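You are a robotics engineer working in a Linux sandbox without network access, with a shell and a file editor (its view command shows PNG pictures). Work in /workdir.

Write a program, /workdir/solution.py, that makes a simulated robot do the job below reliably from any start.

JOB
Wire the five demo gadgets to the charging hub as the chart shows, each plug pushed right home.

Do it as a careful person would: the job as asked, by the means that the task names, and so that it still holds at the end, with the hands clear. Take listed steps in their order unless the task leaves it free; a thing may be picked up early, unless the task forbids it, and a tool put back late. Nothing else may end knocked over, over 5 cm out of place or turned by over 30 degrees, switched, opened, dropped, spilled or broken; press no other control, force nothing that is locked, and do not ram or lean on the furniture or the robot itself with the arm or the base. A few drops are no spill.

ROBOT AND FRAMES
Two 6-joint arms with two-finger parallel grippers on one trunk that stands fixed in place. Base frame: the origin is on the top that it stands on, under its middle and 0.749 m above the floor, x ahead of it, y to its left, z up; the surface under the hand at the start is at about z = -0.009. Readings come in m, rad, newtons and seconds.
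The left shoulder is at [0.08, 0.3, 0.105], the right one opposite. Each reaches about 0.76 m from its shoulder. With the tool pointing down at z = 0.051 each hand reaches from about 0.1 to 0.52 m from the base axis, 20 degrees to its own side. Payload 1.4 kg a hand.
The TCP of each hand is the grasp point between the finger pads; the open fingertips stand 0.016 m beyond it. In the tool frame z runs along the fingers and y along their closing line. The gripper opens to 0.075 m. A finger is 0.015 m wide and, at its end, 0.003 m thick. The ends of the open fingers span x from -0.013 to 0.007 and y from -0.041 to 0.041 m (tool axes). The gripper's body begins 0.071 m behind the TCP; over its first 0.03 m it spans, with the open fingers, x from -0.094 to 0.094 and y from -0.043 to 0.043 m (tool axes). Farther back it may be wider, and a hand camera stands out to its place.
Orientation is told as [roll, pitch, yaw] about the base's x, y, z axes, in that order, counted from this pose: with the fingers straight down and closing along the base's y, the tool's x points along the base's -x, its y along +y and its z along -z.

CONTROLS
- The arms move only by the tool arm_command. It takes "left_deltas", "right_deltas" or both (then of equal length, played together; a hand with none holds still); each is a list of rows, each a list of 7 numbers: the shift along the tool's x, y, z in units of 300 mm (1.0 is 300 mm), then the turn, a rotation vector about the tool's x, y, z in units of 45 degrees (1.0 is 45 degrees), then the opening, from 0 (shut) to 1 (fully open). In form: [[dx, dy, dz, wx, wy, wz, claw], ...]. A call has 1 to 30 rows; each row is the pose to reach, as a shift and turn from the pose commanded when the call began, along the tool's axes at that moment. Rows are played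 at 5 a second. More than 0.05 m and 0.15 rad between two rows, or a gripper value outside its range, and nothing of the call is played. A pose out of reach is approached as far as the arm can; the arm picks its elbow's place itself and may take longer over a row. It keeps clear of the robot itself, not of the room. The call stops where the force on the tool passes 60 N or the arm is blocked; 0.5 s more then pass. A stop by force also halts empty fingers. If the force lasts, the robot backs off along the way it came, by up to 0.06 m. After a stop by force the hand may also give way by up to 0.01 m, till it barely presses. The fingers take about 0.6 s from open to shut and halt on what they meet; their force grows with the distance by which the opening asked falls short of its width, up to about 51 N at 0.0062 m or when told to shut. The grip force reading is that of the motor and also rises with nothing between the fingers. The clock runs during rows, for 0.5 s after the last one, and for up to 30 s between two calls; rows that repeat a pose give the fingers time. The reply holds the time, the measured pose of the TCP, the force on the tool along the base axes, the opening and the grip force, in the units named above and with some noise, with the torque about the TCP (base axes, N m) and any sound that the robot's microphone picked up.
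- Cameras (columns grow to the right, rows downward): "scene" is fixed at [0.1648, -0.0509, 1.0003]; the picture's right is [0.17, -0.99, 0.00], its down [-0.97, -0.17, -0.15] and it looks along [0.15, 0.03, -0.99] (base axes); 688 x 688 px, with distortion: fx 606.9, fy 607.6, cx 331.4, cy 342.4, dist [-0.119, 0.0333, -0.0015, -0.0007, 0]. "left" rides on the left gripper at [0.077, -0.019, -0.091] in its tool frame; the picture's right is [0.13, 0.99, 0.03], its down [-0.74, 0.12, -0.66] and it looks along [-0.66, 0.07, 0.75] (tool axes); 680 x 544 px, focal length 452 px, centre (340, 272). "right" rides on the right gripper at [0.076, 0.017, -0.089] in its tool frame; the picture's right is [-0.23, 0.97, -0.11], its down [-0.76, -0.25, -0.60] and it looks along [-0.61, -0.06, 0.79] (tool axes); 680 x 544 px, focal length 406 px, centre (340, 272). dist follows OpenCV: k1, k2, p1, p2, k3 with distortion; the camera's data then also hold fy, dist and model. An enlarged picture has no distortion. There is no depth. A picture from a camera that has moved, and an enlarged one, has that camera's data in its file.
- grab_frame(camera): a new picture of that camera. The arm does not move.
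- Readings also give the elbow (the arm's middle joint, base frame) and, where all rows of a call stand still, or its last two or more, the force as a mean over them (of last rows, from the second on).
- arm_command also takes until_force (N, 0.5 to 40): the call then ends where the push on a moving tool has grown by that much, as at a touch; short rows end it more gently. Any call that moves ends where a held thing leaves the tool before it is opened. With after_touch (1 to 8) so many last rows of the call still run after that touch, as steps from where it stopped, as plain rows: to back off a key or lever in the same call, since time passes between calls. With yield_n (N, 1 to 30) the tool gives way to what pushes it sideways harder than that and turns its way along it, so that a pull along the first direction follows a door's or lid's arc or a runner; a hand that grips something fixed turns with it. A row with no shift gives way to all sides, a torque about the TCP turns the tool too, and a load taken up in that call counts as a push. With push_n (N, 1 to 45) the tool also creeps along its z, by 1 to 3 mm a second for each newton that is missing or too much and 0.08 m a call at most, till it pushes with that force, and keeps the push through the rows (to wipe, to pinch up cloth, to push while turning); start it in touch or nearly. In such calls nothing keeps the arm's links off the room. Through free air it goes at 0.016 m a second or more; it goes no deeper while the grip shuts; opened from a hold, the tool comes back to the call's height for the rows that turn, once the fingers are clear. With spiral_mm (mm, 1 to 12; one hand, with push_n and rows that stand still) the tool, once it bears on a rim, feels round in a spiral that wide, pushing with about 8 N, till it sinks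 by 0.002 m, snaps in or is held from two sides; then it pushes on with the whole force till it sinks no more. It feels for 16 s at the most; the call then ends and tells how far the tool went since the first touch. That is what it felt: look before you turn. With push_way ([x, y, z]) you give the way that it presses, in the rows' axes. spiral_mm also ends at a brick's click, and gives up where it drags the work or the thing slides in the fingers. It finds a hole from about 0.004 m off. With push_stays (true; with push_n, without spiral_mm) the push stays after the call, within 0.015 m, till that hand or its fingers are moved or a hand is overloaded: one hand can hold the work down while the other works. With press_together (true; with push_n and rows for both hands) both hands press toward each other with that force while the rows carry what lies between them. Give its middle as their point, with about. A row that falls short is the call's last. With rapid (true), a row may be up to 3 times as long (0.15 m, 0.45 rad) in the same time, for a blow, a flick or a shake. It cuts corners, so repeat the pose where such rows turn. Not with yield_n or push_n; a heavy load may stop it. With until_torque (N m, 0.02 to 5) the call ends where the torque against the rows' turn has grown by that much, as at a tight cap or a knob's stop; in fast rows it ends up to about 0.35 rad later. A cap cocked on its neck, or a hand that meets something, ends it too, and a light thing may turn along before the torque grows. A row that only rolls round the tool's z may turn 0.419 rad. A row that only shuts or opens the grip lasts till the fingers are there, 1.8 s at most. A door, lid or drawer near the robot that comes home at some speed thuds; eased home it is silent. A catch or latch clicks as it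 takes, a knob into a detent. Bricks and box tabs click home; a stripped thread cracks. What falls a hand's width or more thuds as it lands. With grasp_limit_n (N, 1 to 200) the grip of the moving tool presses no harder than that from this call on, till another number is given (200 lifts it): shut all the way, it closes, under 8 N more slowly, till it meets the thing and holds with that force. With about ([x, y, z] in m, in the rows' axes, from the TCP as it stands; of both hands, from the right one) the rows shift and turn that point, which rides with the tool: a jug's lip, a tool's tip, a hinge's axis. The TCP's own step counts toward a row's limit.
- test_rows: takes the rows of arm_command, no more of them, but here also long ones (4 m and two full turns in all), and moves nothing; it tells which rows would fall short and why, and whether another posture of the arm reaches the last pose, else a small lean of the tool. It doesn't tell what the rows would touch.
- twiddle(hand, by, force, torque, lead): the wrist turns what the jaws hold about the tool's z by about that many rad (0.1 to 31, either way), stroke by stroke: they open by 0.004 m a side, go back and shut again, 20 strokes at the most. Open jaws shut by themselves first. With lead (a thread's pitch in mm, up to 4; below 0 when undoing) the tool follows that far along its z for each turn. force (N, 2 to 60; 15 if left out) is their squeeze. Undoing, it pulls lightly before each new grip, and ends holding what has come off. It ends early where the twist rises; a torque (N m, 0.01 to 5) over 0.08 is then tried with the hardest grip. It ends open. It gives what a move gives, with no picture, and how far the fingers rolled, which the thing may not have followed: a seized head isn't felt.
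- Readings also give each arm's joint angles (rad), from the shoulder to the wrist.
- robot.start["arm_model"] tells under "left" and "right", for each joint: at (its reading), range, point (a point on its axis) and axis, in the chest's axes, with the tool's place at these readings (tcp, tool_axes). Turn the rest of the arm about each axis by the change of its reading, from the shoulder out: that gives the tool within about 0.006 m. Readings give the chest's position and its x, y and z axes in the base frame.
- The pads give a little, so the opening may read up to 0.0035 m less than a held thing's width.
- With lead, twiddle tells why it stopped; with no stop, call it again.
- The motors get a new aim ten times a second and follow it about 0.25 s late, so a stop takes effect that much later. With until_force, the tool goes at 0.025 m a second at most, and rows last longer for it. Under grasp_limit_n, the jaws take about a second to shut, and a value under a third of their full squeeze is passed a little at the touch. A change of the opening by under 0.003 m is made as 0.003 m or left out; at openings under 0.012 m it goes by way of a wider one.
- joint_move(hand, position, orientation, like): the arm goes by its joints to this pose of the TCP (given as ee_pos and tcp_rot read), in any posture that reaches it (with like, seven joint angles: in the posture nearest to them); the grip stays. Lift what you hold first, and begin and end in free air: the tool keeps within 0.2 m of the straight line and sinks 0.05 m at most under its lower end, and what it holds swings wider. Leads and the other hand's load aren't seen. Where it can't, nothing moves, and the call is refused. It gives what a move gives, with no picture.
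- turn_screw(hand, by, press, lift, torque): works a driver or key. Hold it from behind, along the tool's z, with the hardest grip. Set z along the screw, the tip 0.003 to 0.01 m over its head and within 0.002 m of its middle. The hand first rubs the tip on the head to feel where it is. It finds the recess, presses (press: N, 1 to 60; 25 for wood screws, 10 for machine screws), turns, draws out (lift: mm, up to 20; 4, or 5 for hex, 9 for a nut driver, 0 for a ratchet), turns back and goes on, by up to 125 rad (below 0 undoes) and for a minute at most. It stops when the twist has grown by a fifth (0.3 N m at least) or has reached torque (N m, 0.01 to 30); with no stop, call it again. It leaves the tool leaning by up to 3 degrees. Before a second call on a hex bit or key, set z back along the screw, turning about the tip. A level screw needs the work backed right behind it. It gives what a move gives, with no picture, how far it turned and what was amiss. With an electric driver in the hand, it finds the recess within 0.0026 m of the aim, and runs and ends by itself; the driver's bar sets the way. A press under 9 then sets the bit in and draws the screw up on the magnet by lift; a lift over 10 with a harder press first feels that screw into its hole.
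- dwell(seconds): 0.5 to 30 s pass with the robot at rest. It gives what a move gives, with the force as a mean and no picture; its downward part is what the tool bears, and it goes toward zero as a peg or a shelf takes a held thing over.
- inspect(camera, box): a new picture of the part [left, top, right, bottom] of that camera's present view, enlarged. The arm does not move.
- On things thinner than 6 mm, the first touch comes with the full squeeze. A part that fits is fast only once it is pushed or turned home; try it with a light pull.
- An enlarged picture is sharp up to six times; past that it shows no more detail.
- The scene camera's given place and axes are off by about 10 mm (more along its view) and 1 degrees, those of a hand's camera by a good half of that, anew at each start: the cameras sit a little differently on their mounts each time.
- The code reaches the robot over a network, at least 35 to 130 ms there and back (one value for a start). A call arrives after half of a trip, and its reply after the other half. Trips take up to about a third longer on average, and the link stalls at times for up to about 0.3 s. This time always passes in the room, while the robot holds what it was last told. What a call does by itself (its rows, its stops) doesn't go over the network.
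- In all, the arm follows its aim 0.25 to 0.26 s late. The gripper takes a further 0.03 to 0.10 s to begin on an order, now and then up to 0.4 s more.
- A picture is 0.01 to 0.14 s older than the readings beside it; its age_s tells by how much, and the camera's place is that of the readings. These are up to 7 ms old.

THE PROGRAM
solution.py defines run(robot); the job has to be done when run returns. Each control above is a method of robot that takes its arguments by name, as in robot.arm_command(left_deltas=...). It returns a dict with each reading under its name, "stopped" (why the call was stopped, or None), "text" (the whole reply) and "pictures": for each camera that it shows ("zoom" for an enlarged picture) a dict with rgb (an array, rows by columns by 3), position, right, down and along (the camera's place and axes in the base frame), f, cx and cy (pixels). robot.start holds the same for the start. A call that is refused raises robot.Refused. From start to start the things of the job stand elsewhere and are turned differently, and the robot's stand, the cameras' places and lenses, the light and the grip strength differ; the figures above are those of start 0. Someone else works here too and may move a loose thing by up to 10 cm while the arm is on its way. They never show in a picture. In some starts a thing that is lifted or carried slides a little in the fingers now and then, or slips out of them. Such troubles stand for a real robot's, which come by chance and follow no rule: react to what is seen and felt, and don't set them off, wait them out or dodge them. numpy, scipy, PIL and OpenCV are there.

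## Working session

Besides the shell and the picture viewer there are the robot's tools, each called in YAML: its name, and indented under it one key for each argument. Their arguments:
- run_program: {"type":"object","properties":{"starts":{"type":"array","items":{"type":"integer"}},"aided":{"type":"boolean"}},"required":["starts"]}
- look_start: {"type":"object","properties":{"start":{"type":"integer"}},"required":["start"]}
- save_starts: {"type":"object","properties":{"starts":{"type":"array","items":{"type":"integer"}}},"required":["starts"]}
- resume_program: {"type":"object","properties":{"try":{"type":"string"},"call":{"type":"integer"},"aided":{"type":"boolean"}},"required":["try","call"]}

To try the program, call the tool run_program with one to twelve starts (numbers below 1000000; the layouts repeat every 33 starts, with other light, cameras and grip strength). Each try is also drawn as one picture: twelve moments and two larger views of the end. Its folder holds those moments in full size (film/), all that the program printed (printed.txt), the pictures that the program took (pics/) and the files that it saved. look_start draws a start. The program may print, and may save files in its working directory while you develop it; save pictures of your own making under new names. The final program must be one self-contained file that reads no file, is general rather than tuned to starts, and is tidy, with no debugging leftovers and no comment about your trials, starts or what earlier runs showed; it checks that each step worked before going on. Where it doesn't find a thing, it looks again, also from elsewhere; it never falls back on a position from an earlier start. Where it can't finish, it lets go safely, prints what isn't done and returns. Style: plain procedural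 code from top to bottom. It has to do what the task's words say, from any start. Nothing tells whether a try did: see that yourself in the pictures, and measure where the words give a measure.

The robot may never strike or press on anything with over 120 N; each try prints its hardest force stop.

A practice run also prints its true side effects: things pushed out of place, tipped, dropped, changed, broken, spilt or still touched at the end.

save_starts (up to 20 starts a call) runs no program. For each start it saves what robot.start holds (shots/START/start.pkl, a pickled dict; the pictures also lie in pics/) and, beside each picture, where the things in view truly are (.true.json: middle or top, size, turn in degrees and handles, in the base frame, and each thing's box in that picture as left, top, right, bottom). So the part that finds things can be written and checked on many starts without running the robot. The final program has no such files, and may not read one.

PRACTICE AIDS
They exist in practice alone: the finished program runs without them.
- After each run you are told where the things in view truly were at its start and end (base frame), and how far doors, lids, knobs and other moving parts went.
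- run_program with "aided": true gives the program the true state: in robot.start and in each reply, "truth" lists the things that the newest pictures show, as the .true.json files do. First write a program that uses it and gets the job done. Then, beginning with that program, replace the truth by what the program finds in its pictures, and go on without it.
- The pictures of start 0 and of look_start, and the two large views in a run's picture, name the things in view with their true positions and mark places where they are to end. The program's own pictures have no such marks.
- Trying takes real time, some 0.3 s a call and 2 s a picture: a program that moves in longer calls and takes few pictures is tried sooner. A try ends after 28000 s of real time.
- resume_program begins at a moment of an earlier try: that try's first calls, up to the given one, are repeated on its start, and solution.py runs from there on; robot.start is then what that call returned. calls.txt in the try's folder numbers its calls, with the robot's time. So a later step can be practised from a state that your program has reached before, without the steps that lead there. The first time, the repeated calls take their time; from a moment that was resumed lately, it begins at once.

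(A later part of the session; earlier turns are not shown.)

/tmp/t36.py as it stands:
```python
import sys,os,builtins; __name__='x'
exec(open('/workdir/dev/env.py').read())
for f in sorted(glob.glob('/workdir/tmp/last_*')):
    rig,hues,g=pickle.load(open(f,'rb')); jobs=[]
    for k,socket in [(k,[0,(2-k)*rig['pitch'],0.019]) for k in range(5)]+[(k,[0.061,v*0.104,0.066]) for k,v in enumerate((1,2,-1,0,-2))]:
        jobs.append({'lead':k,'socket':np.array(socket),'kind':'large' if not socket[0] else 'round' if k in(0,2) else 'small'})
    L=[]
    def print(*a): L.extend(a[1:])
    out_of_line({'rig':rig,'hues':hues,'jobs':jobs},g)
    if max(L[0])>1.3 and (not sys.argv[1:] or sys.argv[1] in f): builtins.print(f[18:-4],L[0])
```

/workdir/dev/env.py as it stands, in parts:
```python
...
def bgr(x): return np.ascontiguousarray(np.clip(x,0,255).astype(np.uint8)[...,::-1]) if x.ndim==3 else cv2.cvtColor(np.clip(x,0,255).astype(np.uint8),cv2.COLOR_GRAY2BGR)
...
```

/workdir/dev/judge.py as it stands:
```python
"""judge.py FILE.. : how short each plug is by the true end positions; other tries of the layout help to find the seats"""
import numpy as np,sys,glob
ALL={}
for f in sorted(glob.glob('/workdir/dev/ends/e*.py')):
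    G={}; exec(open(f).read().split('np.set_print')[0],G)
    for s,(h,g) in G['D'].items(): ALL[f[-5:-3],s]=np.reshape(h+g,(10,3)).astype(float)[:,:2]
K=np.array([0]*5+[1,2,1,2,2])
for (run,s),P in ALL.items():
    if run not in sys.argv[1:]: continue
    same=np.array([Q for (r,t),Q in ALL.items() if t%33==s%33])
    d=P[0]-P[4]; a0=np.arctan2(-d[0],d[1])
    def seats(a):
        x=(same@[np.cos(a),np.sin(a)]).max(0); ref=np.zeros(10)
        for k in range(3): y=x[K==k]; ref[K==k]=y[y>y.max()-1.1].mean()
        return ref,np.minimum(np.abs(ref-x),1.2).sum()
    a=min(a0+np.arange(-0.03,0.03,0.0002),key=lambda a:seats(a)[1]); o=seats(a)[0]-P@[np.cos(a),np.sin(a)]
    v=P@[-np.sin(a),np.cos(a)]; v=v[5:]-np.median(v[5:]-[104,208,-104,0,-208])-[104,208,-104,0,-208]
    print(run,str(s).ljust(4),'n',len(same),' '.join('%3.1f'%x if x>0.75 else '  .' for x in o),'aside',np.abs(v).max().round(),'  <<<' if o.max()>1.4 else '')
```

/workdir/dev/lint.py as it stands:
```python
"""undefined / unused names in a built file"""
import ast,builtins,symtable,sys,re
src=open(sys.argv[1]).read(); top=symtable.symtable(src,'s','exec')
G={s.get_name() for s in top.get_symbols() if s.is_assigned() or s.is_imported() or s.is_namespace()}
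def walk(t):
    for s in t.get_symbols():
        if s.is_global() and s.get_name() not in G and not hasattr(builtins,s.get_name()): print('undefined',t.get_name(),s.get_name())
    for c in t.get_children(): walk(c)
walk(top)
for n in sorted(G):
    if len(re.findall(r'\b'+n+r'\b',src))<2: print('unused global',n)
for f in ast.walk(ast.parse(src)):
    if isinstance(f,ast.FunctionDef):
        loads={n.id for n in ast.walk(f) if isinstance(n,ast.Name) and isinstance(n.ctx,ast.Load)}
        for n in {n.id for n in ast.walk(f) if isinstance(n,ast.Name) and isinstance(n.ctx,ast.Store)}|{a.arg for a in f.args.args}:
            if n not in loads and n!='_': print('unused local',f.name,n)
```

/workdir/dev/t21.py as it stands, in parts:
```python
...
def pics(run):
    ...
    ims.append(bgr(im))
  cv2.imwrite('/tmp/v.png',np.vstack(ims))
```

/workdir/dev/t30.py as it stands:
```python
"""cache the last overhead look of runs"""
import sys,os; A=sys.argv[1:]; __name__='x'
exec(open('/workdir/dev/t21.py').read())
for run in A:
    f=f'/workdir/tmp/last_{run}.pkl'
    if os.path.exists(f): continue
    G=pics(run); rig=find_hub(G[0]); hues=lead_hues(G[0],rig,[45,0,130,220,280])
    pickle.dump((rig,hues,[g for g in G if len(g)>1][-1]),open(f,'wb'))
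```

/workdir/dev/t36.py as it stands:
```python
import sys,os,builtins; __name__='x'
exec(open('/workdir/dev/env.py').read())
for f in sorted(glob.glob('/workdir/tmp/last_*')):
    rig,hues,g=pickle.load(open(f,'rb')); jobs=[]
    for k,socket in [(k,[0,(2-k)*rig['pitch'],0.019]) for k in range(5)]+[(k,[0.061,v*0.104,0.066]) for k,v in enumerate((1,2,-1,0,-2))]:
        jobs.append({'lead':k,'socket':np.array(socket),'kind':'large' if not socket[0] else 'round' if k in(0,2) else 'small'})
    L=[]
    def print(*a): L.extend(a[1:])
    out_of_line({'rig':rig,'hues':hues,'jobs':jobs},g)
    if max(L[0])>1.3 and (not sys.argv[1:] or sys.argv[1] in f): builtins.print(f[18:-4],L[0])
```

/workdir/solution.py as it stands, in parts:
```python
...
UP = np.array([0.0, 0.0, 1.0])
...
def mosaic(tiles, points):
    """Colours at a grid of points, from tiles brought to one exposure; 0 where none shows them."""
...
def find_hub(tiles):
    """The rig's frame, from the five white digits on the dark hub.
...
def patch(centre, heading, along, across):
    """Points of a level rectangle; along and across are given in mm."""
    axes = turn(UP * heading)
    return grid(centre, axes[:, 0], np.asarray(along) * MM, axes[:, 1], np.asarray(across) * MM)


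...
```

```bash
cd /workdir && cat > dev/ends/e75.py <<'EOF'
D={257:([358,87,19,356,46,18,354,4,19,352,-37,19,351,-79,19],[419,105,66,422,209,66,410,-102,66,413,0,65,405,-206,66]),
260:([359,59,16,360,17,16,360,-26,16,362,-69,16,363,-112,16],[418,79,63,416,183,63,423,-130,63,421,-25,62,426,-233,62]),
266:([378,-43,11,374,-83,11,370,-124,11,367,-165,12,363,-206,11],[441,-27,58,448,77,59,422,-234,58,429,-130,59,409,-337,58]),
271:([379,76,13,385,35,13,391,-8,13,397,-49,13,404,-91,13],[434,104,61,421,207,60,463,-103,61,451,1,60,481,-204,60]),
276:([340,118,17,345,76,16,350,34,16,353,-8,17,358,-50,17],[401,144,63,387,247,63,424,-63,63,410,40,63,432,-166,63]),
279:([402,29,16,395,-14,16,387,-56,16,380,-99,16,373,-141,16],[468,36,62,483,138,63,433,-169,62,448,-67,62,412,-271,62]),
282:([359,84,20,357,41,20,355,-3,19,353,-47,20,350,-91,20],[425,97,65,427,201,66,414,-111,65,416,-7,66,406,-214,66]),
284:([335,93,12,338,50,12,341,8,13,343,-34,12,345,-76,13],[396,115,59,389,219,60,407,-93,59,400,11,59,412,-196,59]),
288:([383,66,9,375,26,9,367,-14,9,359,-54,9,350,-94,9],[447,76,56,466,178,57,405,-128,57,424,-26,57,382,-230,56]),
296:([279,198,9,289,158,9,298,117,9,308,78,9,317,37,10],[330,232,58,307,333,56,378,29,57,356,131,56,404,-71,56]),
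300:([322,109,13,318,66,13,314,22,12,310,-22,13,306,-66,13],[387,119,59,395,222,60,368,-88,59,376,16,59,356,-192,58]),
307:([378,100,15,384,60,15,390,20,15,397,-20,15,403,-61,15],[436,132,61,416,234,61,468,-73,61,448,28,63,481,-176,62])}
EOF
python3 dev/judge.py 75; for d in runs/075_*; do [ -s $d/printed.txt ] && echo "== $d: $(cat $d/printed.txt | head -5)"; done; timeout 500 python3 dev/t24.py $(ls runs | grep ^075_)
```

```text
75 257  n 2   .   .   .   .   .   .   .   .   .   . aside 1.0 
75 260  n 3   .   . 0.8   .   .   .   .   .   .   . aside 1.0 
75 266  n 3   .   .   .   .   .   .   .   .   . 1.0 aside 0.0 
75 271  n 3   .   .   .   .   .   .   . 1.1   .   . aside 1.0 
75 276  n 3   .   .   . 1.2 0.8   .   .   .   .   . aside 1.0 
75 279  n 4   .   .   .   .   .   .   .   .   .   . aside 1.0 
75 282  n 3   .   .   .   .   .   .   .   .   .   . aside 0.0 
75 284  n 4 1.0   .   .   .   .   .   .   .   .   . aside 1.0 
75 288  n 3   .   .   .   .   .   .   .   .   .   . aside 1.0 
75 296  n 3   .   .   .   .   .   .   .   .   .   . aside 0.0 
75 300  n 4   .   .   .   .   .   .   .   .   .   . aside 1.0 
75 307  n 4   .   .   .   .   .   .   .   .   .   . aside 1.0 
075_257 0.0 0.0 0.0 0.0 0.0 0.0 0.0 0.0 0.0 0.0
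075_260 0.2 0.0 0.0 0.0 0.0 0.0 0.0 0.4 0.0 0.2
075_266 0.2 0.0 0.2 0.0 0.0 0.0 0.0 0.2 0.0 0.0
075_271 0.0 0.0 0.0 0.0 0.0 0.0 0.0 0.2 0.0 0.0
075_276 0.0 0.2 0.0 0.0 0.0 0.0 0.0 0.2 0.0 0.0
075_279 0.0 0.0 0.2 0.0 0.2 0.0 0.0 0.2 0.0 0.2
075_282 0.2 0.0 0.2 0.2 0.0 0.0 0.0 0.2 0.2 0.2
075_284 0.4 0.0 0.0 0.2 0.0 0.0 0.0 0.6(0.8) 0.0 0.0
075_288 0.0 0.0 0.0 0.0 0.0 0.2 0.0 0.0 0.6 0.2
075_296 0.2 0.0 0.2 0.2 0.0 0.0 0.0 0.4 0.0 0.0
075_300 0.0 0.0 0.0 0.0 0.0 0.0 0.0 0.2 0.0 0.0
075_307 0.0 0.0 0.2 0.0 0.0 0.2 0.0 0.2 0.0 0.2
```

```bash
cd /workdir && timeout 550 python3 dev/t30.py $(ls runs | grep ^075_) >/tmp/t30.txt 2>&1; echo "row flags:"; python3 dev/t36.py 075; cmp solution.py runs/075_start307/solution.py && echo "solution.py = tried file"; python3 dev/lint.py solution.py; grep -n -i -E 'DEV|truth|open\(|pickle|imwrite|imread|start [0-9]|debug|todo' solution.py | head; cat > dev/t43.py <<'EOF'
"""t43.py RUN.. : the rig in the last overhead look, small"""
import sys; A=sys.argv[1:]; __name__='x'
exec(open('/workdir/dev/t21.py').read())
rows=[]
for run in A:
    G=pics(run); rig=find_hub(G[0]); g=[g for g in G if len(g)>1][-1]
    r=bgr(mosaic(g,patch(rig['origin']+UP*0.04,rig['heading'],np.arange(95,-55,-0.5),np.arange(240,-240,-0.5)))); r=cv2.resize(r,None,fx=.52,fy=.52,interpolation=cv2.INTER_AREA)
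    cv2.putText(r,run[9:],(3,150),0,0.5,(0,255,255),1); rows.append(r)
cv2.imwrite('/tmp/v.png',np.vstack([np.hstack(rows[k:k+3]) for k in range(0,len(rows),3)]))
EOF
python3 dev/t43.py $(ls runs | grep ^075_)
```

```text
row flags:
solution.py = tried file
```

View /tmp/v.png

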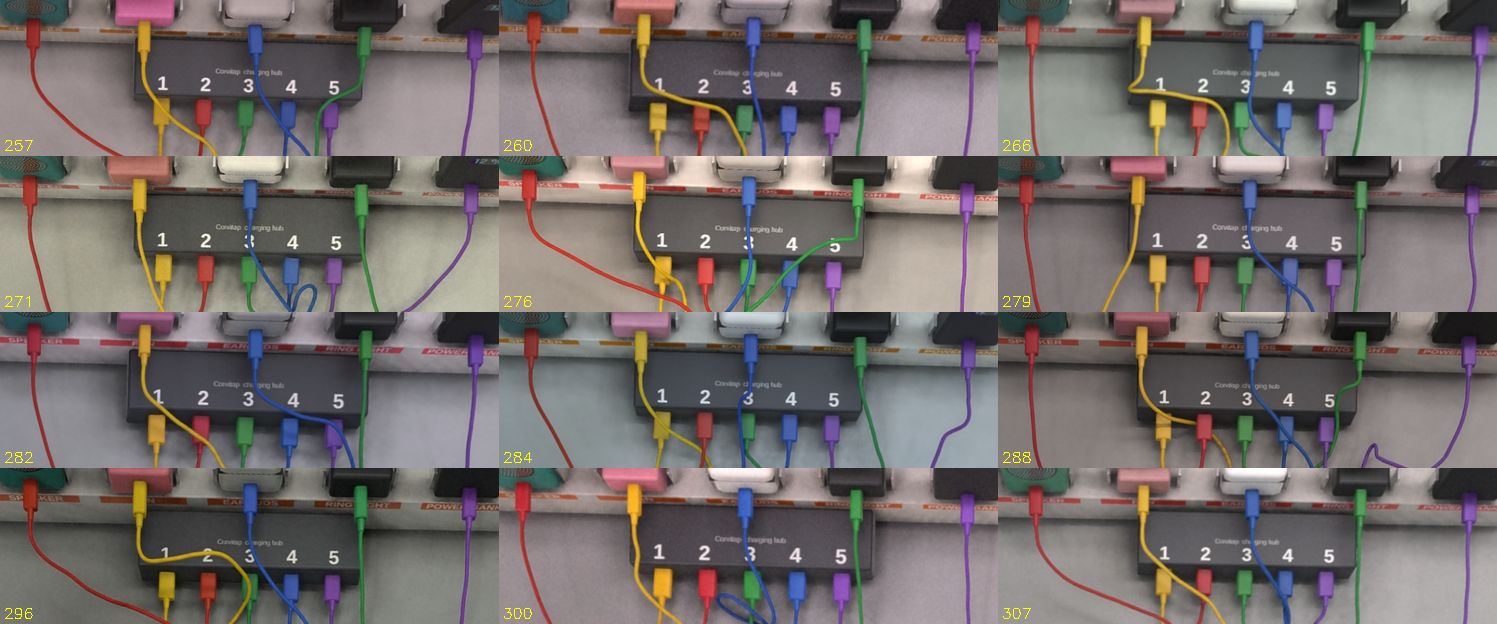

